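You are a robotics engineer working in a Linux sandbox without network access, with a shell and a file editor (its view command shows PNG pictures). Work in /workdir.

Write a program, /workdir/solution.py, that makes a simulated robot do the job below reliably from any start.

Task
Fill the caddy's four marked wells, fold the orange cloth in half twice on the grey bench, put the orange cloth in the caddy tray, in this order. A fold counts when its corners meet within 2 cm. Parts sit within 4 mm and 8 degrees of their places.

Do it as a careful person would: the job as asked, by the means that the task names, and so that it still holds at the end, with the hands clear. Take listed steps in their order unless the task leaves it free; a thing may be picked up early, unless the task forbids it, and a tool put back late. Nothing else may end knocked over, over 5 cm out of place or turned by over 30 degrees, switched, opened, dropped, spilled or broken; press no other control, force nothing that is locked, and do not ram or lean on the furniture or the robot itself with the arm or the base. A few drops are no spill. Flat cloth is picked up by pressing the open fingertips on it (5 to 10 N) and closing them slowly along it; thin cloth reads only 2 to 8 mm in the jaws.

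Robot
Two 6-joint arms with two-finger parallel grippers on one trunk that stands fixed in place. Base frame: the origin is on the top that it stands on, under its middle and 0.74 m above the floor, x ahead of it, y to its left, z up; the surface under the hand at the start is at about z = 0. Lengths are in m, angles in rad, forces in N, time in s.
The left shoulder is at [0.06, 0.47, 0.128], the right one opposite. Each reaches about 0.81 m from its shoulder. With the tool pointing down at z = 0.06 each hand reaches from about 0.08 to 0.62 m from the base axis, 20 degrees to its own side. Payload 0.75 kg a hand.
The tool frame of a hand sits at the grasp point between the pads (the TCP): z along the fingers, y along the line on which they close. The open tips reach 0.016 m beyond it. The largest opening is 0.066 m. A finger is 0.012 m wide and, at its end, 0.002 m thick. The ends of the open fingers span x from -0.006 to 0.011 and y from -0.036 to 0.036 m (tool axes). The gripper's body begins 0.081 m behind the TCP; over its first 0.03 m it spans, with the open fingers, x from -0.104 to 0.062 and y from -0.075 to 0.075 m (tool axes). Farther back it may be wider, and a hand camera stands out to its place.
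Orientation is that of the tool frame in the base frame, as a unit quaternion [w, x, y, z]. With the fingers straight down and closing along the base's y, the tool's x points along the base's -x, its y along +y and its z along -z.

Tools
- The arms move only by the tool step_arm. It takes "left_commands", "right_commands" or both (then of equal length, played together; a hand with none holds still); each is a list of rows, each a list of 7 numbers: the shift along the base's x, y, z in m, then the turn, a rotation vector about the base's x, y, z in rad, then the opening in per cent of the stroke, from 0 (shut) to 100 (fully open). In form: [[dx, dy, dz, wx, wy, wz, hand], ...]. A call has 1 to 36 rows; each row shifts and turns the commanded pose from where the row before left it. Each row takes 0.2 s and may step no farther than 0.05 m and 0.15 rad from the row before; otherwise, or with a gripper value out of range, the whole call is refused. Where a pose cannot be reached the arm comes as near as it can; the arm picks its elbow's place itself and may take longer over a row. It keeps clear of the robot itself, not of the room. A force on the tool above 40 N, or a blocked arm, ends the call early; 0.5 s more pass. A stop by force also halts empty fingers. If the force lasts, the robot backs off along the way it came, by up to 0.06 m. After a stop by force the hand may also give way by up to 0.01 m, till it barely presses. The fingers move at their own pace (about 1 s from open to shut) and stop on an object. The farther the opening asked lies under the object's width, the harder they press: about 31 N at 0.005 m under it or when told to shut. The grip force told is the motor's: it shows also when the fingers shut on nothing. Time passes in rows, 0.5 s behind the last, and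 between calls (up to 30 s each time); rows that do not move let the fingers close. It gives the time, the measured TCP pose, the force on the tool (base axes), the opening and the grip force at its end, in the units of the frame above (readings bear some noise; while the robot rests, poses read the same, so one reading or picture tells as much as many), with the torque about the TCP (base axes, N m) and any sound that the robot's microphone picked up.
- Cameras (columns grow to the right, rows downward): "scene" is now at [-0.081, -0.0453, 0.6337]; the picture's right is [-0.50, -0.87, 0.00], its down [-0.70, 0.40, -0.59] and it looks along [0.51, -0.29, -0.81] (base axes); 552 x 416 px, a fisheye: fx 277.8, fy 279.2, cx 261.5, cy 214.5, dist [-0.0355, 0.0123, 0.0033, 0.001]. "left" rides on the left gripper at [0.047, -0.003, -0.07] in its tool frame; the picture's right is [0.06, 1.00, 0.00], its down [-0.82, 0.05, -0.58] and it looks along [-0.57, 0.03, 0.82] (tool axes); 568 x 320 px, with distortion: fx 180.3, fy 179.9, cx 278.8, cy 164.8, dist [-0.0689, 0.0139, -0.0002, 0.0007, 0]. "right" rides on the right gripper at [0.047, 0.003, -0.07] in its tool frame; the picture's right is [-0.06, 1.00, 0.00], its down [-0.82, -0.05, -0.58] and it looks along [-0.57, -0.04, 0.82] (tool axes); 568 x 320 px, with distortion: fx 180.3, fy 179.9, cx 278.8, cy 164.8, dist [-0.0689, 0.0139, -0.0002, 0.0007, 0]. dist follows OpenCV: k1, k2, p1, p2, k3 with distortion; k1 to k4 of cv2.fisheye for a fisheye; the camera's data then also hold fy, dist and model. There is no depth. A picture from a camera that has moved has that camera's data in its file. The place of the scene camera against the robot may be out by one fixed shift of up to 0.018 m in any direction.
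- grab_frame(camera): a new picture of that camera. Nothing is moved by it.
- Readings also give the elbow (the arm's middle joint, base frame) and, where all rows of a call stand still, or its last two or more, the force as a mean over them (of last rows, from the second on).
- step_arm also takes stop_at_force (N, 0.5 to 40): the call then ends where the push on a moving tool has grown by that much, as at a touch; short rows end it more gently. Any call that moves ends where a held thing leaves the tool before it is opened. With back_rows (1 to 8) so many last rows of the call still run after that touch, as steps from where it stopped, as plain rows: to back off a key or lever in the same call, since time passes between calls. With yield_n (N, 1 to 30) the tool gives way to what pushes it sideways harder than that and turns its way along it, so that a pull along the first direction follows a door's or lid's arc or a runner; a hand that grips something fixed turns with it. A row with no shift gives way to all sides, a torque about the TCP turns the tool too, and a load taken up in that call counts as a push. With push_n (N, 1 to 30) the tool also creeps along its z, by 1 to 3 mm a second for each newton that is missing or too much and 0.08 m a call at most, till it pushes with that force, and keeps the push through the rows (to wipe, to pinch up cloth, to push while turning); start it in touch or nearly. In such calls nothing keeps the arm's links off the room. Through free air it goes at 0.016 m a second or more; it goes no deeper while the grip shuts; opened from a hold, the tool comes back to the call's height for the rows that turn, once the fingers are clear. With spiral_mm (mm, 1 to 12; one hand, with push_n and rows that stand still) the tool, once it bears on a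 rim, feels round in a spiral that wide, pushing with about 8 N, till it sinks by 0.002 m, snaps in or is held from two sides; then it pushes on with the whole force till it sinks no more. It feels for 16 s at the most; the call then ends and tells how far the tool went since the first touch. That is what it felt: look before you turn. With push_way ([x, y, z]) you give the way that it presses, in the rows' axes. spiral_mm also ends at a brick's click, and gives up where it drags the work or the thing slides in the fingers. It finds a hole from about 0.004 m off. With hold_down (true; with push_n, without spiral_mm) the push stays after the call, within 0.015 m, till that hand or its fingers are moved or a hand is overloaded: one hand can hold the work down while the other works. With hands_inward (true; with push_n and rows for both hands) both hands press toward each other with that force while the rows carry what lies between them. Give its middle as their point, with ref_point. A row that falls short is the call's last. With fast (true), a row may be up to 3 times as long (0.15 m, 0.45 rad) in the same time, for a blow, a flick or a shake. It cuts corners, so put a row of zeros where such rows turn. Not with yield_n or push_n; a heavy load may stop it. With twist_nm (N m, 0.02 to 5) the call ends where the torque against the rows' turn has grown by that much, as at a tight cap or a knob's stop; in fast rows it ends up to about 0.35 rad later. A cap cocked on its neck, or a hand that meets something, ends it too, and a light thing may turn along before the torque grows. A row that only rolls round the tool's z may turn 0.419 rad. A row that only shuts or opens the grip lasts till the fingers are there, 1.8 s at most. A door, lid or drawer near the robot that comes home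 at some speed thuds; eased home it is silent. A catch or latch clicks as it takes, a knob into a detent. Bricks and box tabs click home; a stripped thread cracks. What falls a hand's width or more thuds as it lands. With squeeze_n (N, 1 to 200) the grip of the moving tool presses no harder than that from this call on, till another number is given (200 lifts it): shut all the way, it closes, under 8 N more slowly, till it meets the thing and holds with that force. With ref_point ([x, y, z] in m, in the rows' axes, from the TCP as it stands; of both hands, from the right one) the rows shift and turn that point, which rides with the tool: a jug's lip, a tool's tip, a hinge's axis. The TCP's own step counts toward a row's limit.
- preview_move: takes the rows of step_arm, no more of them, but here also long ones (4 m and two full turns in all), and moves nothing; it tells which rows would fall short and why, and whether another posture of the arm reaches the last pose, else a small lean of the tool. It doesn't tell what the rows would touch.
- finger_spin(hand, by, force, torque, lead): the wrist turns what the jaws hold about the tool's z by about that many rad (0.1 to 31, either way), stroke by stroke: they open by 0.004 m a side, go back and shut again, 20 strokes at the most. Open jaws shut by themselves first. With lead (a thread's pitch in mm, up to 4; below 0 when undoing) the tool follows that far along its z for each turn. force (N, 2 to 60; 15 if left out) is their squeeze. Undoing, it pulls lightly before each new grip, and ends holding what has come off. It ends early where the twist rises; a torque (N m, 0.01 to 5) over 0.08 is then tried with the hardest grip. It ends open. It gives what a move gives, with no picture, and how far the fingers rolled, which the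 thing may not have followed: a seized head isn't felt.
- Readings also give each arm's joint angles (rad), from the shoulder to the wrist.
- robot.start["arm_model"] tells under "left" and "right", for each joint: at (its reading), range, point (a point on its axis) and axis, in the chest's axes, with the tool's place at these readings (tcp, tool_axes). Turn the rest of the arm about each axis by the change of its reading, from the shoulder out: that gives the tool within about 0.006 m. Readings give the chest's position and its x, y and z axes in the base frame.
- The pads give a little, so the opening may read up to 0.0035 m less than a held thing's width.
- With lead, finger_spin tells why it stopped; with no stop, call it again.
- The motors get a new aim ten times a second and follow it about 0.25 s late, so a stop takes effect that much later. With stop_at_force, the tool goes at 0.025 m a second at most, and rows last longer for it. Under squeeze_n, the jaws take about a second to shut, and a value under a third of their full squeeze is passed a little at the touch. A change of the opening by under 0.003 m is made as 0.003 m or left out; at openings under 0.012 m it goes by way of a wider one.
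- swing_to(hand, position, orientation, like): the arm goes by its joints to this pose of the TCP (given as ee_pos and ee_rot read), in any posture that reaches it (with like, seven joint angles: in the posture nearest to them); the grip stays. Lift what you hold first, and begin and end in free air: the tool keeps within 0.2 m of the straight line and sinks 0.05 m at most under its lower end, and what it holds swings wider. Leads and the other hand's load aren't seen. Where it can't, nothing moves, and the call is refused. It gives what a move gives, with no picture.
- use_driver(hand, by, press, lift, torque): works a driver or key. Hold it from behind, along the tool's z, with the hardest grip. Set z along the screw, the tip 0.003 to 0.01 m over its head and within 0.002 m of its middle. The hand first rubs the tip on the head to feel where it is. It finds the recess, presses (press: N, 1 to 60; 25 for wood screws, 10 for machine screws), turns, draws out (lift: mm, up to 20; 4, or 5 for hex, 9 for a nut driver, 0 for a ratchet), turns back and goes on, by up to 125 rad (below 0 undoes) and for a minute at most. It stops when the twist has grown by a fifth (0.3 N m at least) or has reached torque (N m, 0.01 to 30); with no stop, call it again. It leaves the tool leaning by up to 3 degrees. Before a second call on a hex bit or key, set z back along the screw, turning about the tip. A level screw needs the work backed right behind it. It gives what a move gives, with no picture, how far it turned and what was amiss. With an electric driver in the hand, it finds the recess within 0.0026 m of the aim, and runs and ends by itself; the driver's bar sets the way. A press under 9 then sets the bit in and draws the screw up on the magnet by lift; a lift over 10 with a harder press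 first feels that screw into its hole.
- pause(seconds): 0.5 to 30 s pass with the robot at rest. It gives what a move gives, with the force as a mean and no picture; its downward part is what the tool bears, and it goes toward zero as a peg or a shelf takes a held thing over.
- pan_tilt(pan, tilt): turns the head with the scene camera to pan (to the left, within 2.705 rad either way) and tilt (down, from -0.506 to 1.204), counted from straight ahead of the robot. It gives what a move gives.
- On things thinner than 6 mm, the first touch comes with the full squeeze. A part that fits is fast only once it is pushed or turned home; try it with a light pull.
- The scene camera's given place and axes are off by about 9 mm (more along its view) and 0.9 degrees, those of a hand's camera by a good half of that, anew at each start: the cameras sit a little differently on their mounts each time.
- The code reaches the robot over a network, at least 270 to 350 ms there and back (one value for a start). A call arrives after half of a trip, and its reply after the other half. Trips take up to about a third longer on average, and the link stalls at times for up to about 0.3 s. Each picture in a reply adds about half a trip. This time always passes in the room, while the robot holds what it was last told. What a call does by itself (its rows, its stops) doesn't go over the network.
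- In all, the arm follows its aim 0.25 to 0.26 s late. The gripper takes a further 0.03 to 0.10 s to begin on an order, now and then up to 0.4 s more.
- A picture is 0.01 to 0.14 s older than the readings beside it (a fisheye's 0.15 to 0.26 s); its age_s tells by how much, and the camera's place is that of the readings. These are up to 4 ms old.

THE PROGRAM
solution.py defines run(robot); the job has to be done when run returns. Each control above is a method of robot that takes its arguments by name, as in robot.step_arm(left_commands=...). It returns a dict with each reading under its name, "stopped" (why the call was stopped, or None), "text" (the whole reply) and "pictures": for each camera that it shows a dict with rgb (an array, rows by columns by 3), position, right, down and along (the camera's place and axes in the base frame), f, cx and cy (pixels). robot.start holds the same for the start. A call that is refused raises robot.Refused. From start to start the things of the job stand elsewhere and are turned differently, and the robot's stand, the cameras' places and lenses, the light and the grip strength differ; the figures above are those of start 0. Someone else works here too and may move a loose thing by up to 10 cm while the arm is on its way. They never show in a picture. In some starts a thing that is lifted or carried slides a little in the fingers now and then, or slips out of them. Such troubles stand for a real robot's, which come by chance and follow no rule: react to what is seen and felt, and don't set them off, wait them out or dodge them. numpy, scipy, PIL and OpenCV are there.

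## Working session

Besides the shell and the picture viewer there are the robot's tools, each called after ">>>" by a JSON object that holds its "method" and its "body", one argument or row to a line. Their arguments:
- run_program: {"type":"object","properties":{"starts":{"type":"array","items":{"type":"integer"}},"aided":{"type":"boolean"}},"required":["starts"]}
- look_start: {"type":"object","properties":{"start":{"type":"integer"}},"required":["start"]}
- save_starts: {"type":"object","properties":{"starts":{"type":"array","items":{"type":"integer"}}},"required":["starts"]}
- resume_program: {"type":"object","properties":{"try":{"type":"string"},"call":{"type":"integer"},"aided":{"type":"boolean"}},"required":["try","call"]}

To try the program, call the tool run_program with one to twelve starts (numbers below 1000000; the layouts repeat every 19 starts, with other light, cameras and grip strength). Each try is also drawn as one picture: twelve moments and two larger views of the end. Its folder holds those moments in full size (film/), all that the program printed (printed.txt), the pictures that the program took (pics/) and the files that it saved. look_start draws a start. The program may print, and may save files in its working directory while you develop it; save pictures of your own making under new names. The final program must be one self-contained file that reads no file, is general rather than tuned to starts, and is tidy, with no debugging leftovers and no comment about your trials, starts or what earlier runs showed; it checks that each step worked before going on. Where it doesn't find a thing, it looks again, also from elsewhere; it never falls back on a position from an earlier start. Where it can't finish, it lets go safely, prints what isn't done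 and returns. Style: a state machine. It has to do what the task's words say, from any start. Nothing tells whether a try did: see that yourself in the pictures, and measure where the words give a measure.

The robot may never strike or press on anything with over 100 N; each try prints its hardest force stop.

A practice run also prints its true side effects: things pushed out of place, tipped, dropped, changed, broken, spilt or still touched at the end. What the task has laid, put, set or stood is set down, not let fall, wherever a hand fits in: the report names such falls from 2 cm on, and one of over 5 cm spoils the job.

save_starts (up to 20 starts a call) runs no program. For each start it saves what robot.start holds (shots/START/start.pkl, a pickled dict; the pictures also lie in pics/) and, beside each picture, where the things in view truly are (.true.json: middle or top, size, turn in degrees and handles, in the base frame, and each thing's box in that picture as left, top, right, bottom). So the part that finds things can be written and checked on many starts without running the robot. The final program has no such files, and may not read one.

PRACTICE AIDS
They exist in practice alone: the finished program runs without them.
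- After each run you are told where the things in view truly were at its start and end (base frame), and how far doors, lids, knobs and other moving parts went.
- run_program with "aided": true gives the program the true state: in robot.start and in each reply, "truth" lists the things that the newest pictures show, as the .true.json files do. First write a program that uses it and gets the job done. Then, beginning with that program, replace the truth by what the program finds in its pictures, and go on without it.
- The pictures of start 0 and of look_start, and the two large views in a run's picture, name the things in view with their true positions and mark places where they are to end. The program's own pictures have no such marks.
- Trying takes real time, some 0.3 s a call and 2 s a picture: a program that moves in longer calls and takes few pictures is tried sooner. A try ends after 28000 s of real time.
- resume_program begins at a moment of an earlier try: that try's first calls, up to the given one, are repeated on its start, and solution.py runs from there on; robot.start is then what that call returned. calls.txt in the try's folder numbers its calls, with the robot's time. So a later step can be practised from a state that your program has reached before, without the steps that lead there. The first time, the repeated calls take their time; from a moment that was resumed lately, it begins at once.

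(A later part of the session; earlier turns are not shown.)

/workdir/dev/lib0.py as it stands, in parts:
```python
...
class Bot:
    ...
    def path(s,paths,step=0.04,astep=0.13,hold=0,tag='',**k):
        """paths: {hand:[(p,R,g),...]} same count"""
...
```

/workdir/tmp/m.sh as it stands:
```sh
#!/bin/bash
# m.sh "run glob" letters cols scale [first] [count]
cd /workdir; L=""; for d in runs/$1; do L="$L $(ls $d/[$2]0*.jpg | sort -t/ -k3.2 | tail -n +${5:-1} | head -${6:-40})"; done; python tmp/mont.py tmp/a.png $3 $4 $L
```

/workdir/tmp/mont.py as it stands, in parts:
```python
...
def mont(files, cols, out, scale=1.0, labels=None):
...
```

```bash
cd /workdir; cat dev/p8_job.py dev/p4_parts.py
```

```text
# ---------------------------------------------------------------- the job

PARK = {"left": (np.array([0.22, 0.5, 0.25]), tool_axes(0.0)), "right": (np.array([0.25, -0.47, 0.25]), tool_axes(0.0))}
LOOKOUTS = (("right", (0.28, -0.2, 0.3)), ("left", (0.28, 0.15, 0.3)), ("right", (0.45, -0.2, 0.26)),
            ("left", (0.45, 0.15, 0.26)))
SLIDES = [(slid, turned) for turned in (0.0, 0.2, -0.2, 0.45, -0.45)        # how a part may have moved in the fingers
          for slid in (0.0, 0.007, 0.014, 0.021, 0.028, 0.035, 0.042, -0.007)]
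PART_TRIES = 12


class Wells:
    """A state machine: each state does one step, checks it and returns the state that follows."""

    def __init__(self, robot):
        self.arms = Arms(robot)
        self.caddy = None
        self.caddy_seen = None          # the caddy as the scene camera has it
        self.caddy_error = None         # the caddy as the right hand has it, in the axes of caddy_seen
        self.parts = {}                 # where each part was last seen
        self.seated = set()
        self.misses = []                # (part, place) where a closer look did not find it
        self.tries = Counter()
        self.move = None                # the move under way
        self.held = None                # pose of the held part in tool axes
        self.clutter = np.zeros((0, 4))

    # ------------------------------------------------------------ shared steps

    def obstacles(self, but=None):
        rows = [POLE, self.clutter] + [footprint(part, pose) for part, pose in self.parts.items() if part is not but]
        if self.caddy is not None:
            corners = self.caddy.outline(margin=-0.004)
            for a, b in zip(corners, np.roll(corners, 1, axis=0)):
                rows += [[[*spot[:2], 0.004, Caddy.TOP]] for spot in np.linspace(a, b, 12)]
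        return np.vstack(rows)

    def travel(self, hand, goal, load=None, but=None, step=0.045):
        """Takes a hand, with the points of its load (tool axes), to a pose over whatever stands between."""
        points = hand_points(self.arms.opening[hand])
        points = points if load is None else np.vstack([points, load])
        self.arms.move({hand: route(hand, self.arms.pose[hand], goal, points, self.obstacles(but))}, step)

    def park(self):
        arms, paths = self.arms, {}
        for hand in HANDS:
            tcp, axes = arms.pose[hand]
            if np.linalg.norm(tcp - PARK[hand][0]) > 0.04:
                start = (level(tcp, max(tcp[2], 0.2)), axes)
                poses = route(hand, start, PARK[hand], hand_points(STROKE), self.obstacles())
                paths[hand] = [start] + poses + poses[-1:] * (4 - len(poses))
        if paths:
            arms.move(paths, 0.048)

    def overview(self):
        """Parks the hands and takes a scene picture, in which the caddy is found anew."""
        self.park()
        for pan in (0.0, -0.45, 0.45):
            self.arms.head(pan, 1.0)
            view = self.arms.look("scene")
            if self.seated:
                middle, yaws, spread = self.caddy.origin, self.caddy.yaw + np.arange(-0.6, 0.61, 0.15), 0.16
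            else:
                middle, yaws, spread = np.array([0.38, -0.1, 0.0]), np.arange(0, 6.28, 0.17), 0.33
            score, caddy = Caddy.search(view, middle, yaws, spread)
            log("overview caddy", score)  #D
            if score > 0.3:
                self.caddy_seen = Caddy.search(view, caddy.origin, caddy.yaw + np.arange(-0.15, 0.16, 0.02), 0.02)[1]
                self.place_caddy(self.caddy_seen)
                return view
        raise Setback("the caddy is not in sight")

    def place_caddy(self, caddy):
        self.caddy = caddy
        self.parts.update({part: caddy.seat(part) for part in self.seated})

    def map_clutter(self, view):
        """Notes where the bench is not bare, leaving out the caddy and the parts."""
        plan = Plan((0.36, 0.0), 0.62, 0.004)
        known = np.any([view.mask("teal", 0.5)] + [part.cover(view, pose, 0.008) for part, pose in self.parts.items()], 0)
        busy = plan.lay(view, ((view.sat > 0.14) | (view.val < 0.55)) & ~known) > 0.5
        busy &= plan.fill(self.caddy.outline(margin=0.03)) == 0
        busy &= (plan.points[..., 0] > 0.08) & (plan.points[..., 0] < WALL_X - 0.03)
        spots, counts = np.unique(np.round(plan.points[busy][:, :2] / 0.02), axis=0, return_counts=True)
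        spots = 0.02 * spots[counts > 2]
        soft = view.holds(view.mask("orange"), view.project(np.c_[spots, np.zeros(len(spots))]))
        self.clutter = np.c_[spots, np.full(len(spots), 0.01), np.where(soft, 0.03, 0.042)]

    # ------------------------------------------------------------ filling the wells

    def locate(self, view, part):
        """Looks for a part anywhere in a picture but in its well, standing or lying; gives the fit and its pose."""
        def doubt(spot):
            failed = sum(other is part and np.linalg.norm(level(spot - place)) < 0.08 for other, place in self.misses)
            return 0.15 * failed + (0.3 if abs(spot[1]) > 0.42 else 0) + (1 if abs(spot[1]) > 0.7 else 0)

        free = view.free
        view.free = free & ~np.any([other.cover(view, self.caddy.seat(other), 0.006) for other in self.seated] + [~free], 0)
        score, pose = part.search(view, doubt)
        if score < 0.6 or self.tries[part]:
            fallen = part.search(view, doubt, lying=True)
            log("lying", fallen)  #D
            score, pose = max((score, pose), (fallen[0] - 0.05, fallen[1]), key=first)
        view.free = free
        log("locate", part.name, score, pose)  #D
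        return score, pose

    def in_well(self, view, part):
        """How well the picture fits the part standing in its well."""
        free, view.free = view.free, view.free & ~view.mask("teal", 0.5)
        score, _ = part.slide(view, self.caddy.seat(part), 0.007, 0.001)
        view.free = free
        log("in_well", part.name, score)  #D
        return score

    def survey(self):
        """Finds the caddy and the parts. One that was seated may be hidden; it counts unless it is seen elsewhere."""
        view = self.overview()
        self.parts = {}
        for part in PARTS:
            inside = self.in_well(view, part)
            score, pose = self.locate(view, part) if inside < 0.4 else (0.0, None)
            if score > (0.65 if part in self.seated else 0.35) and (
                    inside < 0.15 or np.linalg.norm(pose.foot - self.caddy.seat(part).foot) > 0.02):
                self.seated.discard(part)
                self.parts[part] = pose
            elif inside > 0.15:
                self.seated.add(part)
        self.place_caddy(self.caddy)
        self.map_clutter(view)
        if len(self.seated) == len(PARTS):
            return self.survey_cloth
        return self.choose_part if len(self.parts) == len(PARTS) else self.search_bench

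    def search_bench(self):
        """Looks through the hand cameras for the parts that the scene camera does not show."""
        for hand, point in LOOKOUTS:
            missing = [part for part in PARTS if part not in self.parts]
            if missing:
                self.arms.opening[hand] = STROKE
                self.travel(hand, (np.array(point), tool_axes(outward(hand, np.array(point)), 0.1)))
                view = self.arms.look(hand)
                for part in missing:
                    score, pose = self.locate(view, part)
                    if score > 0.3:
                        self.parts[part] = pose
                self.park()
        return self.choose_part

    def plan_for(self, part):
        """Straight into the well if that is comfortable, else first to a better place or back onto its foot."""
        pose, obstacles = self.parts[part], self.obstacles(part)
        if pose.axis[2] < 0.7:
            spots = free_spots(obstacles, self.caddy, level(pose.foot), 4)
            move = plan_move(part, pose, [Pose(spot, UP) for spot in spots], HANDS, (0.95, 1.05, 1.15), obstacles)
            turned = [Pose(spot + part.radius * UP - part.grip * axis, axis) for spot in spots[:2] for axis in ring(10)]
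            if not np.isfinite(move.cost):
                turned = [goal for goal in turned if any(
                    best_grasp(hand, part, goal, 1.0, obstacles)[0] < 5 for hand in HANDS)]
                move = plan_move(part, pose, turned, HANDS, (1.57, 1.3, 1.85, 1.05, 2.1), obstacles)
            return move
        move = plan_move(part, pose, [self.caddy.seat(part)], ["right"], (0.2, 0.1, 0.0, 0.3, 0.4, 0.5, 0.6), obstacles)
        if move.cost > 6:
            spots = free_spots(obstacles, self.caddy, np.array([0.25, -0.1, 0.0]), 3)
            goals = [Pose(spot, UP) for spot in spots if np.linalg.norm(spot - pose.foot) > 0.06]
            relay = plan_move(part, pose, goals, HANDS, (0.2, 0.0, 0.4, 0.6, 0.8), obstacles)
            move = min(move, relay._replace(cost=relay.cost + 6 + 3 * self.tries[part]), key=first)
        return move

    def choose_part(self):
        """Takes the far wells first, so that the hand camera has the empty ones under it."""
        waiting = [part for part in self.parts if part not in self.seated and self.tries[part] < PART_TRIES]
        for part in sorted(waiting, key=lambda part: -np.linalg.norm(self.caddy.seat(part).foot - SHOULDER["right"])):
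            self.move = self.plan_for(part)
            log("plan", part.name, self.move.cost, self.move.hand, self.move.goal)  #D
            if np.isfinite(self.move.cost):
                self.tries[part] += 1
                return self.approach_part
        return None

    def see_part(self, view, part, tracking):
        """Finds a loose part in a hand camera's picture, where it was last seen or near there."""
        def upright(pose):
            return np.r_[pose.axis[:2] / 0.05, pose.foot[2] / 0.012]

        def fallen(pose):
            return np.r_[pose.axis[2] / 0.1, (pose.foot[2] - part.radius) / 0.012]

        last = self.parts[part]
        best = part.fit(view, last, upright if last.axis[2] > 0.7 else fallen) if tracking else (0.0, None)
        for lying in (False, True):
            if best[0] < 0.5:
                score, pose = part.search(view, lambda spot: int(np.linalg.norm(level(spot - last.foot)) > 0.18), lying)
                if score > 0.35:
                    best = max(best, part.fit(view, pose, fallen if lying else upright), key=first)
        log("see_part", part.name, best)  #D
        if best[1]: draw(view, part.edges(view, best[1])[1])  #D
        return best[1] if best[0] > 0.4 else None

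    def approach_part(self):
        """Looks at the part from above and from close by, and plans anew if it is not as it was planned for."""
        _, part, hand, axes, _, _ = self.move
        arms = self.arms
        if np.linalg.norm(arms.pose[other_hand(hand)][0] - PARK[other_hand(hand)][0]) > 0.04:
            self.park()
        arms.opening[hand] = STROKE
        for close in (False, True):
            last = self.parts[part]
            tcp = grasp_at(part, last, axes)
            if close:
                arms.move({hand: [(level(tcp, arms.pose[hand][0][2]), axes), (tcp + 0.04 * UP, axes)]}, 0.025, 1.0)
            else:
                self.travel(hand, (tcp + 0.095 * axes[:, 2] / axes[2, 2], axes))
            pose = self.see_part(arms.look(hand), part, close)
            if pose is None:
                self.misses.append((part, last.foot))
                return self.survey
            self.parts[part] = pose
            moved = np.linalg.norm(level(pose.foot - last.foot))
            if moved > (0.015 if close else 0.05) or pose.axis @ last.axis < 0.97:
                arms.shift({hand: 0.06 * close * UP})
                return self.choose_part
        return self.grip_part

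    def grip_part(self):
        _, part, hand, axes, _, _ = self.move
        arms, pose = self.arms, self.parts[part]
        if pose.axis[2] < 0.7:
            axes = turn(np.cross(axes[:, 1], unit(axes[:, 1] - pose.axis * (axes[:, 1] @ pose.axis)))) @ axes
        tcp = grasp_at(part, pose, axes)
        arms.opening[hand] = min(STROKE, part.width + 0.02)
        arms.move({hand: [(level(tcp, arms.pose[hand][0][2]), axes), (tcp, axes)]}, 0.015, 1.0)
        arms.settle({hand: tcp}, np.zeros(3), np.array([0.002, 0.002, 0.003]))
        tcp, axes = arms.pose[hand]
        self.held = Pose((pose.foot - tcp) @ axes * [1, 0, 1], unit(pose.axis @ axes * [1, 0, 1]))
        arms.grip({hand: part.width + 0.004})
        arms.grip({hand: 0.0})
        self.check_grip()
        return self.carry_part

    def check_grip(self):
        if self.arms.gap(self.move.hand) < 0.008:
            raise Setback(f"the {self.move.part.name} is not in the fingers")

    def see_held(self, view):
        """Measures how the part sits in the fingers, where it may have slid or turned; gives its pose."""
        self.check_grip()
        part, (tcp, axes) = self.move.part, self.arms.pose[self.move.hand]
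        last = Pose(tcp + axes @ self.held.foot, axes @ self.held.axis)
        up = (tcp - last.foot) @ last.axis
        free, view.free = view.free, view.free & ~self.caddy.mouth(view, part)
        best = (part.agreement(view, last) + 0.06, last)
        for slid, turned in SLIDES:
            if best[0] < 0.4 or slid == turned == 0:
                axis = turn(turned * axes[:, 1]) @ last.axis
                guess = Pose(last.foot + up * last.axis - (up + slid) * axis, axis)

                def prior(pose):
                    off = pose.foot - guess.foot + (up + slid) * (pose.axis - axis)
                    return np.r_[off @ axes / [0.004, 0.0015, 0.008], (pose.axis - axis) @ axes / [0.06, 0.04, 0.06]]

                share, pose = part.fit(view, guess, prior)
                best = max(best, (share - 2 * abs(slid) - 0.2 * abs(turned), pose), key=first)
        pose = best[1] if best[0] > 0.25 else last
        log("see_held", round(best[0], 2), (1000 * self.held.foot).round(1), "->", (1000 * (pose.foot - tcp) @ axes).round(1), np.degrees(pose.axis @ axes).round(1))  #D
        draw(view, part.edges(view, pose)[1])  #D
        self.held = Pose((pose.foot - tcp) @ axes, pose.axis @ axes)
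        view.free = free & ~part.cover(view, pose)
        return pose

    def holding_at(self, foot, axis, axes):
        """The tool pose near these axes that puts the held part's foot and axis there."""
        axes = turn(np.cross(axes @ self.held.axis, axis)) @ axes
        return foot - axes @ self.held.foot, axes

    def load(self):
        """Points round both ends of the held part (tool axes)."""
        part, (foot, axis) = self.move.part, self.held
        return np.vstack([end + part.radius * ring(8) @ frame(axis).T for end in (foot, foot + part.height * axis)])

    def carry_part(self):
        """Lifts the part, finds the caddy through the hand's camera and takes the part over its well."""
        _, part, hand, _, axes, goal = self.move
        arms = self.arms
        arms.shift({hand: 0.05 * UP}, 0.015)
        self.see_held(arms.look(hand))
        if np.linalg.norm(goal.foot - self.caddy.seat(part).foot) > 0.001:
            return self.stand_part
        seen, error = self.caddy_seen, self.caddy_error
        if error:
            self.place_caddy(Caddy(seen.at(error.origin), seen.axes @ error.axes))
        lean = np.arccos(-self.holding_at(goal.foot, UP, axes)[1][2, 2])
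        if not error or self.tries[part] > 1:
            self.place_caddy(self.look_for_caddy(0.15, 0.04)[1][-1])
        self.see_caddy(*self.look_for_caddy(0.08, -0.01), 0.01)
        seat = self.caddy.seat(part)
        if np.linalg.norm(seat.foot - goal.foot) > 0.05:
            cost, axes = best_grasp(hand, part, seat, lean, self.obstacles(part))
            if not np.isfinite(cost):
                raise Setback("the well is out of reach")
        self.travel(hand, self.holding_at(seat.foot + 0.05 * seat.axis, seat.axis, axes), self.load(), part, 0.02)
        return self.align_part

    def look_for_caddy(self, height, back):
        """Takes the held part that high over its well and that far short of it; gives a picture and guesses."""
        _, part, hand, _, axes, _ = self.move
        tcp, axes = self.holding_at(self.caddy.seat(part).foot + height * UP, UP, axes)
        axes = turn(max(np.arccos(-axes[2, 2]) - 0.22, 0.0) * axes[:, 1]) @ axes
        tcp = tcp + back * unit(level(axes[:, 0])) 
        while np.linalg.norm(tcp - WRIST_TO_TCP * axes[:, 2] - SHOULDER[hand]) > 0.58:
            tcp = tcp - 0.01 * way(outward(hand, tcp))
        self.travel(hand, (tcp, axes), self.load(), part, 0.03)
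        view = self.arms.look(hand)
        self.see_held(view)
        score, found = Caddy.search(view, self.caddy.origin, self.caddy.yaw + np.arange(-0.6, 0.61, 0.05), 0.13)
        log("caddy search", score, found and found.origin - self.caddy.origin)  #D
        return view, [self.caddy] + [found] * (score > 0.04)

    def see_caddy(self, view, guesses, leeway):
        """Fits the caddy in a hand camera's picture, leaving out what the parts in its wells cover."""
        def fit(guess):
            view.free = ~np.any([~free] + [part.cover(view, guess.seat(part), 0.002) for part in self.seated], 0)
            return guess.fit(view, self.move.part.well, leeway)

        free = view.free
        count, caddy = max(map(fit, guesses), key=first)
        if count < 45 and leeway > 0.003:
            shifted = [Caddy(guess.origin + shift, guess.axes) for guess in guesses
                       for shift in np.vstack([0.007 * ring(6), 0.015 * ring(10)])]
            count, caddy = max((count + 3, caddy), *map(fit, shifted), key=first)
        log("see_caddy", count, caddy.at(Caddy.WELLS[self.move.part.well]), np.degrees(caddy.axes[:2, 2]).round(1))  #D
        draw(view, view.project(caddy.at(caddy.edges(caddy.local(view.origin))[0])))  #D
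        draw(view, caddy.match(view, 2)[1], colour=(0, 0, 255))  #D
        if count < 20 and leeway > 0.003:
            raise Setback("the wells cannot be made out")
        if count >= 10:
            self.place_caddy(caddy)

    def see_offset(self, leeway):
        """From one picture of both: the held part's foot and axis against the mouth of its well (caddy axes)."""
        view = self.arms.look(self.move.hand)
        pose = self.see_held(view)
        self.see_caddy(view, [self.caddy], leeway)
        miss, axis = self.caddy.local(pose.foot) - Caddy.WELLS[self.move.part.well], pose.axis @ self.caddy.axes
        log("OFFSET", (1000 * miss).round(1), np.degrees(axis[:2]).round(1))  #D
        return miss, np.linalg.norm(axis[:2])

    def align_part(self):
        """Brings the foot just over the well, upright."""
        part, hand, arms = self.move.part, self.move.hand, self.arms
        for look in range(6):
            miss, lean = self.see_offset(0.002 if look else 0.006)
            if look and np.linalg.norm(miss[:2]) < 0.0008 + 0.0002 * look and 0.001 < miss[2] < 0.009 and lean < 0.06:
                break
            mouth, up = self.caddy.at(Caddy.WELLS[part.well]), self.caddy.axes[:, 2]
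            if lean > 0.03 or np.linalg.norm(miss[:2]) > 0.008:
                arms.move({hand: [self.holding_at(mouth + 0.018 * up, up, arms.pose[hand][1])]}, 0.015, 1.0)
            arms.settle({hand: mouth + 0.005 * up}, self.held.foot, np.array([0.0006, 0.0006, 0.002]), run_up=True)
        return self.seat_part

    def seat_part(self):
        """Lowers the part into the well, and lets go only when it is seen to be in."""
        part, hand, arms = self.move.part, self.move.hand, self.arms
        arms.shift({hand: -0.016 * UP}, 0.003)
        miss, _ = self.see_offset(0.002)
        if miss[2] > -0.004 or np.linalg.norm(miss[:2]) > 0.005:
            arms.shift({hand: 0.04 * UP}, 0.01)
            self.tries[part] += 1
            if self.tries[part] >= PART_TRIES:
                raise Setback(f"the {part.name} does not go into its well")
            return self.align_part
        arms.shift({hand: -(Caddy.TOP - Caddy.FLOOR + miss[2] + 0.001) * UP}, 0.004)
        self.seated.add(part)
        self.parts[part] = self.caddy.seat(part)
        self.caddy_error = Caddy(self.caddy_seen.local(self.caddy.origin), self.caddy_seen.axes.T @ self.caddy.axes)
        return self.release_part

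    def stand_part(self):
        """Sets the held part down on the bench."""
        _, part, hand, _, axes, goal = self.move
        self.travel(hand, self.holding_at(goal.foot + 0.035 * UP, goal.axis, axes), self.load(), part, 0.03)
        self.see_held(self.arms.look(hand))
        self.arms.move({hand: [self.holding_at(goal.foot + 0.012 * UP, goal.axis, axes)]}, 0.01, 1.0)
        self.arms.touch([hand], 3)
        self.parts[part] = goal
        return self.release_part

    def release_part(self):
        hand, arms = self.move.hand, self.arms
        self.held = None
        arms.grip({hand: self.move.part.width + 0.014}, 3)
        arms.shift({hand: 0.09 * UP}, 0.02)
        return self.survey

    # ------------------------------------------------------------ setbacks

    def recover(self):
        """Puts back a part that is still held, frees the hands and starts from a new look."""
        arms = self.arms
        if self.held is not None:
            arms.grip({self.move.hand: 0.0})
        if self.held is not None and arms.gap(self.move.hand) > 0.008:
            if self.move.goal is self.parts[self.move.part]:
                return self.lower_part
            self.move = self.move._replace(place=self.move.pick, goal=self.parts[self.move.part])
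            arms.shift({self.move.hand: 0.04 * UP}, 0.02)
            self.see_held(arms.look(self.move.hand))
            return self.stand_part
        self.held = None
        arms.grip({hand: max(arms.gap(hand), 0.045) for hand in HANDS})
        return self.survey

    def lower_part(self):
        """The last resort for a held part: straight down until it rests."""
        self.held = None
        self.arms.touch([self.move.hand], 3)
        return self.release_part

# ---------------------------------------------------------------- planning a part's move

Move = namedtuple("Move", "cost part hand pick place goal")
PAD = np.array([0.003, 0.0, 0.0])           # middle of the pads, tool axes


def grasp_at(part, pose, axes):
    """The TCP that has the pads on a part; on a lying one the tips stay off the bench."""
    tcp = pose.foot + part.grip * pose.axis - axes @ PAD
    return tcp + UP * max(0.0, 0.021 - tcp[2])


def grasp_cost(hand, part, pose, axes, obstacles):
    """Lower for more room round the hand and a more natural posture; infinite where it cannot be done."""
    tcp = grasp_at(part, pose, axes)
    if not (reachable(hand, tcp, axes) and reachable(hand, tcp + 0.1 * UP, axes)):
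        return np.inf
    points = tcp + hand_points(part.width + 0.02) @ axes.T
    room = min(clearance(points, obstacles), 0.01 + points[:, 2].min())
    if room < 0.003:
        return np.inf
    strain = 0 if reachable(hand, tcp, axes, 0.555) else 0.5
    return max(0.0, 0.025 - room) ** 2 / 1e-4 + 0.4 * spin_of(hand, (tcp, axes)) ** 2 + strain


def best_grasp(hand, part, pose, lean, obstacles):
    """The cheapest tool axes that hold the part as they would hold a standing one with that lean."""
    if pose.axis[2] > 0.7:
        options = [tool_axes(outward(hand, pose.foot) + spin, lean) for spin in np.arange(-2.4, 2.5, 0.2)]
    else:
        options = [tool_axes(bearing(pose.axis), lean - np.pi / 2)]
    near = obstacles[np.linalg.norm(obstacles[:, :2] - pose.foot[:2], axis=1) < 0.22 + obstacles[:, 2]]
    near = np.vstack([near, POLE])
    return min(((grasp_cost(hand, part, pose, axes, near), axes) for axes in options), key=first)


def plan_move(part, pose, goals, hands, leans, obstacles):
    """The cheapest way to take a part from its pose to one of the goals."""
    best = Move(np.inf, part, None, None, None, None)
    for hand in hands:
        for lean in leans:
            cost, pick = best_grasp(hand, part, pose, lean, obstacles)
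            cost += 3 * (lean - leans[0]) ** 2
            for goal in goals:
                if cost < best.cost:
                    more, place = best_grasp(hand, part, goal, lean, obstacles)
                    if cost + more < best.cost:
                        best = Move(cost + more, part, hand, pick, place, goal)
    return best


def footprint(part, pose):
    """The part as obstacles."""
    spots = pose.foot + pose.axis * np.linspace(0, part.height, 5)[:, None]
    return np.c_[spots[:, :2], np.full(5, part.radius), spots[:, 2] + part.radius * (1 - pose.axis[2])]


def free_spots(obstacles, caddy, wish, count):
    """Places on the bare bench with room round them, near the place wished for and apart from one another."""
    spots = np.array([[x, y, 0.0] for x in np.arange(0.16, 0.6, 0.02) for y in np.arange(-0.34, 0.36, 0.02)])
    spots = spots[(np.abs(caddy.local(spots)[:, :2]) > [Caddy.HALF_X, Caddy.HALF_Y]).any(1)]
    room = (np.linalg.norm(spots[:, None, :2] - obstacles[:, :2], axis=2) - obstacles[:, 2]).min(1)
    chosen = []
    for index in np.argsort(np.linalg.norm(spots - wish, axis=1) - 6 * np.minimum(room, 0.07)):
        if room[index] > 0.03 and all(np.linalg.norm(spots[index] - spot) > 0.06 for spot in chosen):
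            chosen.append(spots[index])
    return chosen[:count]
```

```bash
cd /workdir; cat dev/p2_vision.py
```

```text
# ---------------------------------------------------------------- the fingers

# Outline of a finger in tool axes, y counted from its pad: outer bend, tip corners, inner root.
FINGER = np.array([[22, 20.2, -39.3], [7.8, 1.2, 16.3], [7.8, 0.6, 16.3], [-1.6, 0.6, 16.3], [-20, 5.3, -46]]) / 1000
FINGER_ROOT = np.array([[19.5, 5.3, -39], [29, 5.6, -49], [29, 34, -52]]) / 1000


def finger_offset(view, tcp, axes, gap):
    """By how much (tool axes) the fingers appear shifted in a hand camera's picture: its mounting error."""
    points, normals = [], []
    for side in (-1, 1):
        corners = (FINGER + [0, gap / 2, 0]) * [1, side, 1]
        for a, b, away, far in ((1, 0, [1, side, 0], 0.7), (2, 3, [0, -side, 0], 0.85), (3, 4, [0, -side, 0], 0.4)):
            line = corners[a] + (corners[b] - corners[a]) * np.linspace(0.1 * far, far, 12)[:, None]
            points.append(tcp + line @ axes.T)
            normals.append(view.normals(points[-1], axes @ unit(corners[b] - corners[a]), axes @ away)[1])
    points, normals, light = np.vstack(points), np.vstack(normals), np.log(view.val + 0.15)
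    best = np.zeros(3)
    for step, width in ((0.002, 2.5), (0.0005, 1.0)):
        shifts = best + step * (np.indices((19, 19, 19)).reshape(3, -1).T - 9)
        pixels = view.project(points + (shifts @ axes.T)[:, None])
        contrast = view.sample(light, pixels + width * normals) - view.sample(light, pixels - width * normals)
        score = np.clip(contrast, -0.5, 0.9).mean(1)
        best = shifts[score.argmax()]
    return best, score.max()


def finger_cover(view, tcp, axes, gap):
    """The pixels of a hand camera's picture that its own fingers may cover."""
    cover = np.zeros((view.height, view.width), np.uint8)
    for side in (-1, 1):
        corners = (np.vstack([FINGER, FINGER_ROOT]) + [0, gap / 2, 0]) * [1, side, 1]
        pixels = view.project(tcp + corners @ axes.T)
        rim = view.width / 2 * (1 + side)
        outline = np.vstack([pixels, [[rim, pixels[0, 1]], [rim, view.height], [pixels[4, 0], view.height]]])
        cv2.fillConvexPoly(cover, np.int32(hull(outline)), 1)
    return cv2.dilate(cover, np.ones((7, 7), np.uint8)) > 0


# ---------------------------------------------------------------- the four parts

Pose = namedtuple("Pose", "foot axis")


def frame(axis):
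    """Axes whose third one is the given one."""
    across = unit(np.cross(axis, np.eye(3)[np.abs(axis).argmin()]))
    return np.c_[across, np.cross(axis, across), axis]


class Part:
    """A turned shape with bands of colour. A profile row holds a height and a radius in mm, and the colour above."""

    def __init__(self, name, well, grip, marks, profile):
        self.name, self.well, self.grip, self.marks = name, well, grip, marks
        self.z, self.r = (np.array([row[i] for row in profile]) / 1000 for i in (0, 1))
        self.colours = np.array([row[2] for row in profile])
        self.bands = np.r_[0, np.cumsum(self.colours[1:-1] != self.colours[:-2]), -1]
        self.height, self.radius = self.z[-1], self.r.max()
        self.width = 2 * np.interp(grip, self.z, self.r)

    def cast(self, pose, origin, rays):
        """The row of the profile that each ray meets, or -1 where it passes by."""
        axes = frame(pose.axis)
        o, d = (origin - pose.foot) @ axes, (rays @ axes)[:, None]
        slope = np.diff(self.r) / np.diff(self.z)
        radius = self.r[:-1] + slope * (o[2] - self.z[:-1])
        a = d[..., 0] ** 2 + d[..., 1] ** 2 - (slope * d[..., 2]) ** 2 + 1e-15
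        b = o[0] * d[..., 0] + o[1] * d[..., 1] - slope * d[..., 2] * radius
        square = b * b - a * (o[0] ** 2 + o[1] ** 2 - radius ** 2)
        far = (-b + np.array([-1, 1])[:, None, None] * np.sqrt(np.abs(square))) / a
        z = o[2] + far * d[..., 2]
        far = np.where((square > 0) & (far > 0) & (z >= self.z[:-1]) & (z <= self.z[1:]), far, np.inf).min(0)
        return np.where(np.isfinite(far.min(1)), far.argmin(1), -1)

    def cover(self, view, pose, margin=0.0):
        """The pixels that the part takes up in a picture."""
        points = np.vstack([(r + margin) * ring(16) + z * UP for z, r in zip(self.z, self.r)])
        pixels = view.project(pose.foot + points @ frame(pose.axis).T).clip(-2000, 2000)
        return cv2.fillConvexPoly(np.zeros((view.height, view.width), np.uint8), np.int32(hull(pixels)), 1) > 0

    def edges(self, view, pose):
        """Points (own axes) on the outline and between bands: pixels, normals, colours before and behind."""
        axes = frame(pose.axis)
        eye = (view.origin - pose.foot) @ axes
        points, tangents, away = [], [], []
        for z, r in zip(self.z[1:-1], self.r[1:-1]):
            around = ring(int(r * 1800) + 2)
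            points.append(r * around + z * UP)
            tangents.append(np.cross(UP, around))
            away.append(around)
        for z0, z1, r0, r1 in zip(self.z, self.z[1:], self.r, self.r[1:]):
            cosine = (r0 + (r1 - r0) / (z1 - z0) * (eye[2] - z0)) / np.hypot(eye[0], eye[1])
            along = np.arange(0.002, z1 - z0 - 0.001, 0.002)[:, None]
            for side in (-1, 1) if abs(cosine) < 1 else ():
                out = way(bearing(eye) + side * np.arccos(cosine))
                tangent = UP + out * (r1 - r0) / (z1 - z0)
                points.append(r0 * out + z0 * UP + along * tangent)
                tangents.append(np.tile(unit(tangent), (len(along), 1)))
                away.append(np.tile(out, (len(along), 1)))
        points, tangents, away = np.vstack(points), np.vstack(tangents), np.vstack(away)
        pixels, normals = view.normals(pose.foot + points @ axes.T, tangents @ axes.T, away @ axes.T)
        inner, outer = (self.colours[self.cast(pose, view.origin, view.rays(pixels + s * normals))]
                        for s in (-0.3, 0.3))
        keep = (inner != outer) & (inner != "") & view.inside(pixels, 3)
        return points[keep], pixels[keep], normals[keep], inner[keep], outer[keep]

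    def template(self, view, pose):
        """Points across the line of sight through the part and round it, with the band that each should show."""
        middle = pose.foot + pose.axis * self.height / 2
        grid = 0.003 * (np.indices((43, 43)).reshape(2, -1).T - 21)
        points = middle + grid @ frame(unit(middle - view.origin))[:, :2].T
        bands = self.bands[self.cast(pose, view.origin, unit(points - view.origin))]
        near = cv2.dilate(np.uint8(bands >= 0).reshape(43, 43), np.ones((5, 5), np.uint8)).ravel() > 0
        return points[near], bands[near]

    def slide(self, view, pose, half, step):
        """Shifts the part over the bench to where its colours fit the picture best; gives that fit (1 at best)."""
        points, bands = self.template(view, pose)
        count = 2 * int(half / step) + 1
        shifts = np.c_[step * (np.indices((count, count)).reshape(2, -1).T - count // 2), np.zeros(count ** 2)]

        def mean_of(image, band):
            chosen = points[bands == band]
            pixels = view.project(chosen[::len(chosen) // 45 + 1] + shifts[:, None])
            seen = view.sample(view.free, pixels)
            return (view.sample(image, pixels) * seen).sum(1) / np.maximum(seen.sum(1), 0.5 * pixels.shape[1])

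        light = np.minimum(view.val * (1 - view.sat), 1.4)
        around = mean_of(np.maximum(light, 0.8), -1)
        score, total = np.zeros(len(shifts)), 1e-6
        for band in range(self.bands.max() + 1):
            colour, size = self.colours[self.bands == band][0], (bands == band).sum()
            if size > 8:
                share = mean_of(view.mask(colour, 0.7), band)
                if colour == "white":
                    share *= 1 + np.clip(mean_of(light, band) - around, -0.2, 0.2)
                weight = np.sqrt(min(size, 60)) * (1.0 if colour in self.marks else 0.5)
                score, total = score + weight * np.log(share + 0.03), total + weight
        score = np.exp(score / total) * (1 - mean_of(np.any([view.mask(mark) for mark in self.marks], 0), -1))
        return score.max(), Pose(pose.foot + shifts[score.argmax()], pose.axis)

    def search(self, view, doubt, lying=False):
        """Tries every patch of the part's colour; gives the best fit, less doubt(place), and its pose."""
        band = self.colours[:-1] == self.marks[0]
        along = np.average((self.z[1:] + self.z[:-1])[band] / 2, weights=np.diff(self.z)[band])
        _, _, stats, middles = cv2.connectedComponentsWithStats(np.uint8(view.mask(self.marks[0]) & view.free))
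        best = (0.0, None)
        for area, middle in zip(stats[1:, cv2.CC_STAT_AREA], middles[1:]):
            spot = view.on_plane(middle, self.radius if lying else along)[0]
            pixel = np.linalg.norm(spot - view.origin) / view.focal[0]
            if area * pixel ** 2 > 8e-5 and 0 < spot[0] < WALL_X and doubt(spot) < 1:
                poses = [Pose(spot - along * axis, axis) for axis in (ring(24) if lying else [UP])]
                _, rough = max((self.slide(view, pose, 0.032, 0.004) for pose in poses), key=first)
                score, pose = self.slide(view, rough, 0.006, 0.001)
                best = max(best, (score - doubt(spot), pose), key=first)
        return best

    def match(self, view, pose, reach):
        points, pixels, normals, inner, outer = self.edges(view, pose)
        if len(points) == 0:
            return points, pixels, normals, np.zeros(0, bool)
        found, fall = view.snap(view.rgb, pixels, normals, reach)
        good = fall > 0.07
        for colour in set(self.colours) - {""}:
            before, behind = (view.holds(view.mask(colour, 0.5), found + s * normals) for s in (-2.5, 2.5))
            good &= np.where(inner == colour, before, True) & np.where(outer == colour, behind, True)
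        free = view.holds(view.free, pixels) & view.holds(view.free, found)
        return points[free], found[free], normals[free], good[free]

    def agreement(self, view, pose):
        """The share of the part's edges that the picture shows where the pose has them."""
        points, found, _, good = self.match(view, pose, 2)
        misses = np.linalg.norm(view.project(pose.foot + points @ frame(pose.axis).T) - found, axis=1)
        return (good & (misses < 1.0)).sum() / max(len(good), 40)

    def fit(self, view, pose, prior):
        """Fits the edges, with prior(pose) as further residuals; gives the share that agree, and the pose."""
        for reach in (8, 5, 3, 2):
            points, found, normals, good = self.match(view, pose, reach)
            if good.sum() < 20:
                return 0.0, pose
            axes, middle = frame(pose.axis), pose.foot + pose.axis * self.height / 2
            arms, found, normals = (points[good] - UP * self.height / 2) @ axes.T, found[good], normals[good]

            def moved(x):
                tilt = turn(axes[:, :2] @ x[3:])
                axis = tilt @ axes[:, 2]
                return Pose(middle + x[:3] - axis * self.height / 2, axis), middle + x[:3] + arms @ tilt.T

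            def misses(x):
                return ((view.project(moved(x)[1]) - found) * normals).sum(1)

            pose = moved(robust_fit(misses, lambda x: prior(moved(x)[0]), 5, reach))[0]
        return self.agreement(view, pose), pose


def robust_fit(misses, prior, count, reach):
    """A few Gauss-Newton steps on pixel misses that may hold outliers, and on residuals that hold none."""
    x = np.zeros(count)
    for scale in (reach, reach / 2, reach / 4, reach / 5):
        weights = 0.4 / np.sqrt(1 + (misses(x) / max(scale, 0.5)) ** 2)
        rows = np.array([np.r_[weights * misses(x + dx), prior(x + dx)]
                         for dx in np.vstack([np.zeros(count), 1e-5 * np.eye(count)])])
        x = x - np.linalg.lstsq((rows[1:] - rows[0]).T / 1e-5, rows[0], rcond=None)[0]
    return x


PARTS = (
    Part("spray bottle", 0, 0.055, ("blue",), [
        (-0.1, 0, "blue"), (0, 15.1, "blue"), (1.5, 16.6, "blue"), (31.8, 16.6, "white"), (58.4, 16.6, "blue"),
        (65.3, 16.6, "blue"), (74.5, 10.2, "white"), (85.8, 10.2, "white"), (85.9, 6.7, "white"),
        (99.9, 6.7, "white"), (100, 0, "")]),
    Part("lens brush", 1, 0.051, ("brown", "black"), [
        (-0.1, 0, "black"), (0, 9.2, "black"), (1.5, 10.7, "black"), (53.5, 10.7, "black"), (54.3, 9.2, "white"),
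        (67.8, 9.2, "white"), (67.9, 8.2, "brown"), (89.5, 11.5, "brown"), (95.7, 6.5, "brown"), (95.8, 0, "")]),
    Part("swab tube", 2, 0.052, ("green",), [
        (-0.1, 0, "white"), (0, 12.4, "white"), (1.5, 13.6, "white"), (66.9, 13.6, "green"), (67, 14.2, "green"),
        (79.6, 14.2, "green"), (80.5, 13.2, "green"), (80.6, 0, "")]),
    Part("air duster", 3, 0.060, ("red",), [
        (-0.1, 0, "red"), (0, 16.7, "red"), (1.5, 18.2, "red"), (35.6, 18.2, "white"), (66.1, 18.2, "red"),
        (78, 18.2, "red"), (86.6, 10.7, "black"), (89.5, 10.7, "black"), (89.6, 5.8, "black"),
        (99.9, 5.8, "black"), (100, 0, "")]),
)


# ---------------------------------------------------------------- the caddy

class Caddy:
    """The caddy's pose. Its x runs along the wells, its y from the tray to the wells; the origin is on the bench."""

    HALF_X, HALF_Y, BLOCK_Y, TOP, WALL, FLOOR = 0.1, 0.1225, 0.0675, 0.028, 0.021, 0.004
    WELLS = np.array([[x, 0.0984, 0.028] for x in (-0.0742, -0.0252, 0.0209, 0.0731)])
    RADII = (0.0179, 0.0124, 0.0150, 0.0194)
    TRAY = np.array([0.0, -0.0275, 0.004])

    def __init__(self, origin, axes):
        self.origin, self.axes, self.yaw = origin, axes, bearing(axes[:, 0])

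    def at(self, local):
        return self.origin + np.asarray(local) @ self.axes.T

    def local(self, points):
        return (points - self.origin) @ self.axes

    def seat(self, part):
        """The pose of a part that stands in its well."""
        return Pose(self.at(level(self.WELLS[part.well], self.FLOOR)), self.axes[:, 2])

    def mouth(self, view, part):
        """The pixels that show the inside of a part's well."""
        pixels = view.project(self.at(self.WELLS[part.well] + (self.RADII[part.well] + 0.003) * ring(16)))
        cover = np.zeros((view.height, view.width), np.uint8)
        return cv2.fillConvexPoly(cover, np.int32(hull(pixels.clip(-2000, 2000))), 1) > 0

    def outline(self, z=0.0, margin=0.0):
        return self.at([[x * (self.HALF_X + margin), y * (self.HALF_Y + margin), z]
                        for x, y in ((-1, -1), (1, -1), (1, 1), (-1, 1))])

    @classmethod
    def search(cls, view, middle, yaws, spread):
        """Matches the teal outline and the dark wells from above; gives the fit (1 at best) and the caddy."""
        teal = view.mask("teal") & view.free
        if teal.sum() < 300:
            return 0.0, None
        wide, tight = Plan(middle, 0.18 + spread, 0.003, cls.TOP), Plan(middle, 0.18, 0.003, cls.TOP)
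        body = wide.lay(view, 1.0 * teal - (view.mask("white") & view.free))
        dark = wide.lay(view, teal & (view.val < 0.6 * np.percentile(view.val[teal], 70)))
        best = (0.0, None)
        for yaw in yaws:
            guess = cls(level(middle), turn(yaw * UP))
            corners = np.vstack([guess.outline(), guess.outline(cls.TOP)])
            shape = tight.fill(hull(view.origin + (corners - view.origin) * (
                (cls.TOP - view.origin[2]) / (corners[:, 2:] - view.origin[2]))))
            wells = sum(tight.fill(guess.at(c + r * ring(20))) for c, r in zip(cls.WELLS, cls.RADII))
            score = (cv2.matchTemplate(body, np.float32(shape), cv2.TM_CCORR)
                     + 3 * cv2.matchTemplate(dark, np.float32(wells - 0.05 * shape), cv2.TM_CCORR))
            _, top, _, cell = cv2.minMaxLoc(score / (shape.sum() + 3 * wells.sum()))
            if top > best[0]:
                best = (top, cls(level(wide.place(np.array(cell) + tight.size // 2)), guess.axes))
        return best

    def edges(self, eye):
        """Points on the top edges (own axes), the way that leads off each, and what is seen beyond it."""
        around = ring(36)
        points = [c + r * around for c, r in zip(self.WELLS, self.RADII)]
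        away, beyond = [-around] * 4, ["well"] * 4 * len(around)
        x, y, block = self.HALF_X, self.HALF_Y, self.BLOCK_Y
        sides = [([-x, y], [x, y], self.TOP, 40), ([x, -y - 0.001], [-x, -y - 0.001], self.WALL, 14),
                 ([-x, block], [-x, y], self.TOP, 12), ([x, y], [x, block], self.TOP, 12),
                 ([-x, -y], [-x, 0.05], self.WALL, 14), ([x, 0.05], [x, -y], self.WALL, 14)]
        for a, b, z, count in sides:
            a, b = level(a, z), level(b, z)
            out = np.cross(UP, unit(b - a))
            if (eye - a) @ out < 0 or z == self.TOP:
                points.append(a + (b - a) * np.linspace(0.06, 0.94, count)[:, None])
                away.append(np.tile(out, (count, 1)))
                beyond += ["bench" if (eye - a) @ out < 0 else "side"] * count
        return np.vstack(points), np.vstack(away), np.array(beyond)

    def match(self, view, reach):
        points, away, beyond = self.edges(self.local(view.origin))
        pixels, normals = view.normals(self.at(points), np.cross(UP, away) @ self.axes.T, away @ self.axes.T)
        teal, found, good = view.mask("teal", 0.7), pixels.copy(), np.zeros(len(points), bool)
        for kind, signal, least, behind, step in (("well", view.rgb[..., 1], 0.05, view.val < 0.6, 1.0),
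                                                  ("bench", -view.rgb[..., 0], 0.1, view.mask("white"), 4.0),
                                                  ("side", view.rgb, 0.05, teal, 2.5)):
            these = beyond == kind
            if these.any():
                found[these], fall = view.snap(signal, pixels[these], normals[these], reach)
                good[these] = (fall > least) & view.holds(behind, found[these] + step * normals[these])
        good &= view.holds(teal, found - 2.5 * normals) & view.inside(pixels, 3)
        good &= view.holds(view.free, pixels) & view.holds(view.free, found + normals)
        return points[good], found[good], normals[good]

    def fit(self, view, well, leeway):
        """Fits the edges, the given well being off by about leeway; gives the number that agree, and the caddy."""
        caddy, pivot = self, self.WELLS[well]
        for reach in (10, 7, 5, 3, 2) if leeway > 0.003 else (5, 3, 2):
            points, found, normals = caddy.match(view, reach)
            if len(points) < 8:
                return 0, self

            def moved(x):
                axes = turn(x[3:]) @ caddy.axes
                return Caddy(caddy.at(pivot) + x[:3] - axes @ pivot, axes)

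            def misses(x):
                return ((view.project(moved(x).at(points)) - found) * normals).sum(1)

            def prior(x):
                other = moved(x)
                return np.r_[other.at(pivot) - self.at(pivot), 0.2 * turn_between(self.axes, other.axes)] / leeway

            shift = robust_fit(misses, prior, 6, reach)
            agree, caddy = (np.abs(misses(shift)) < 0.8).sum(), moved(shift)
        return agree, caddy
```

```bash
cd /workdir; tmp/m.sh '019_start[0-2]' sv 6 0.6; ls runs/019_start0; cat tmp/mont.py
```

```text
calls.txt
d0005.jpg
d0007.jpg
d0012.jpg
d0014.jpg
d0016.jpg
d0018.jpg
d0022.jpg
d0026.jpg
d0029.jpg
d0031.jpg
d0039.jpg
d0041.jpg
d0047.jpg
d0049.jpg
d0051.jpg
d0055.jpg
d0057.jpg
d0059.jpg
d0061.jpg
d0066.jpg
d0068.jpg
d0070.jpg
d0073.jpg
d0075.jpg
d0083.jpg
d0085.jpg
d0090.jpg
d0092.jpg
d0094.jpg
d0098.jpg
d0101.jpg
d0103.jpg
d0111.jpg
d0113.jpg
d0118.jpg
d0120.jpg
d0122.jpg
d0125.jpg
d0128.jpg
d0130.jpg
data.pkl
film
film.png
h0140.jpg
h0142.jpg
h0157.jpg
h0158.jpg
h0160.jpg
h0161.jpg
h0180.jpg
h0181.jpg
h0183.jpg
h0184.jpg
log.txt
pics
printed.txt
s0138.jpg
s0155.jpg
s0178.jpg
s0198.jpg
solution.py
v0172.jpg
v0192.jpg
import sys, cv2, numpy as np
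def mont(files, cols, out, scale=1.0, labels=None):
    ims=[cv2.imread(f) if isinstance(f,str) else f for f in files]
    ims=[cv2.resize(i,None,fx=scale,fy=scale,interpolation=cv2.INTER_CUBIC if scale>1 else cv2.INTER_AREA) for i in ims]
    h=max(i.shape[0] for i in ims); w=max(i.shape[1] for i in ims)
    rows=(len(ims)+cols-1)//cols
    M=np.zeros((rows*h,cols*w,3),np.uint8)
    for k,i in enumerate(ims):
        r,c=divmod(k,cols)
        M[r*h:r*h+i.shape[0],c*w:c*w+i.shape[1]]=i
        lab=labels[k] if labels else (files[k].split('/')[-1] if isinstance(files[k],str) else str(k))
        cv2.putText(M,str(lab),(c*w+4,r*h+16),cv2.FONT_HERSHEY_SIMPLEX,0.5,(0,255,255),1)
    cv2.imwrite(out,M)
if __name__=='__main__':
    mont(sys.argv[4:],int(sys.argv[2]),sys.argv[1],float(sys.argv[3]))ls: cannot access 'runs/019_start2/[sv]0*.jpg': No such file or directory
```

```bash
cd /workdir; python - <<'E'
import sys,glob,cv2,numpy as np
sys.path.insert(0,'tmp')
from mont import mont
fs=[];lb=[]
for s in (0,1,4,5,6,9):
    f=sorted(glob.glob(f'runs/019_start{s}/s0*.jpg'))[:5]
    fs+=f+[np.zeros((420,420,3),np.uint8)]*(5-len(f)); lb+=[f'{s}:{x[-8:-4]}' for x in f]+['']*(5-len(f))
mont(fs,5,'tmp/a.png',0.7,lb)
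E
```

```text
(no output)
```

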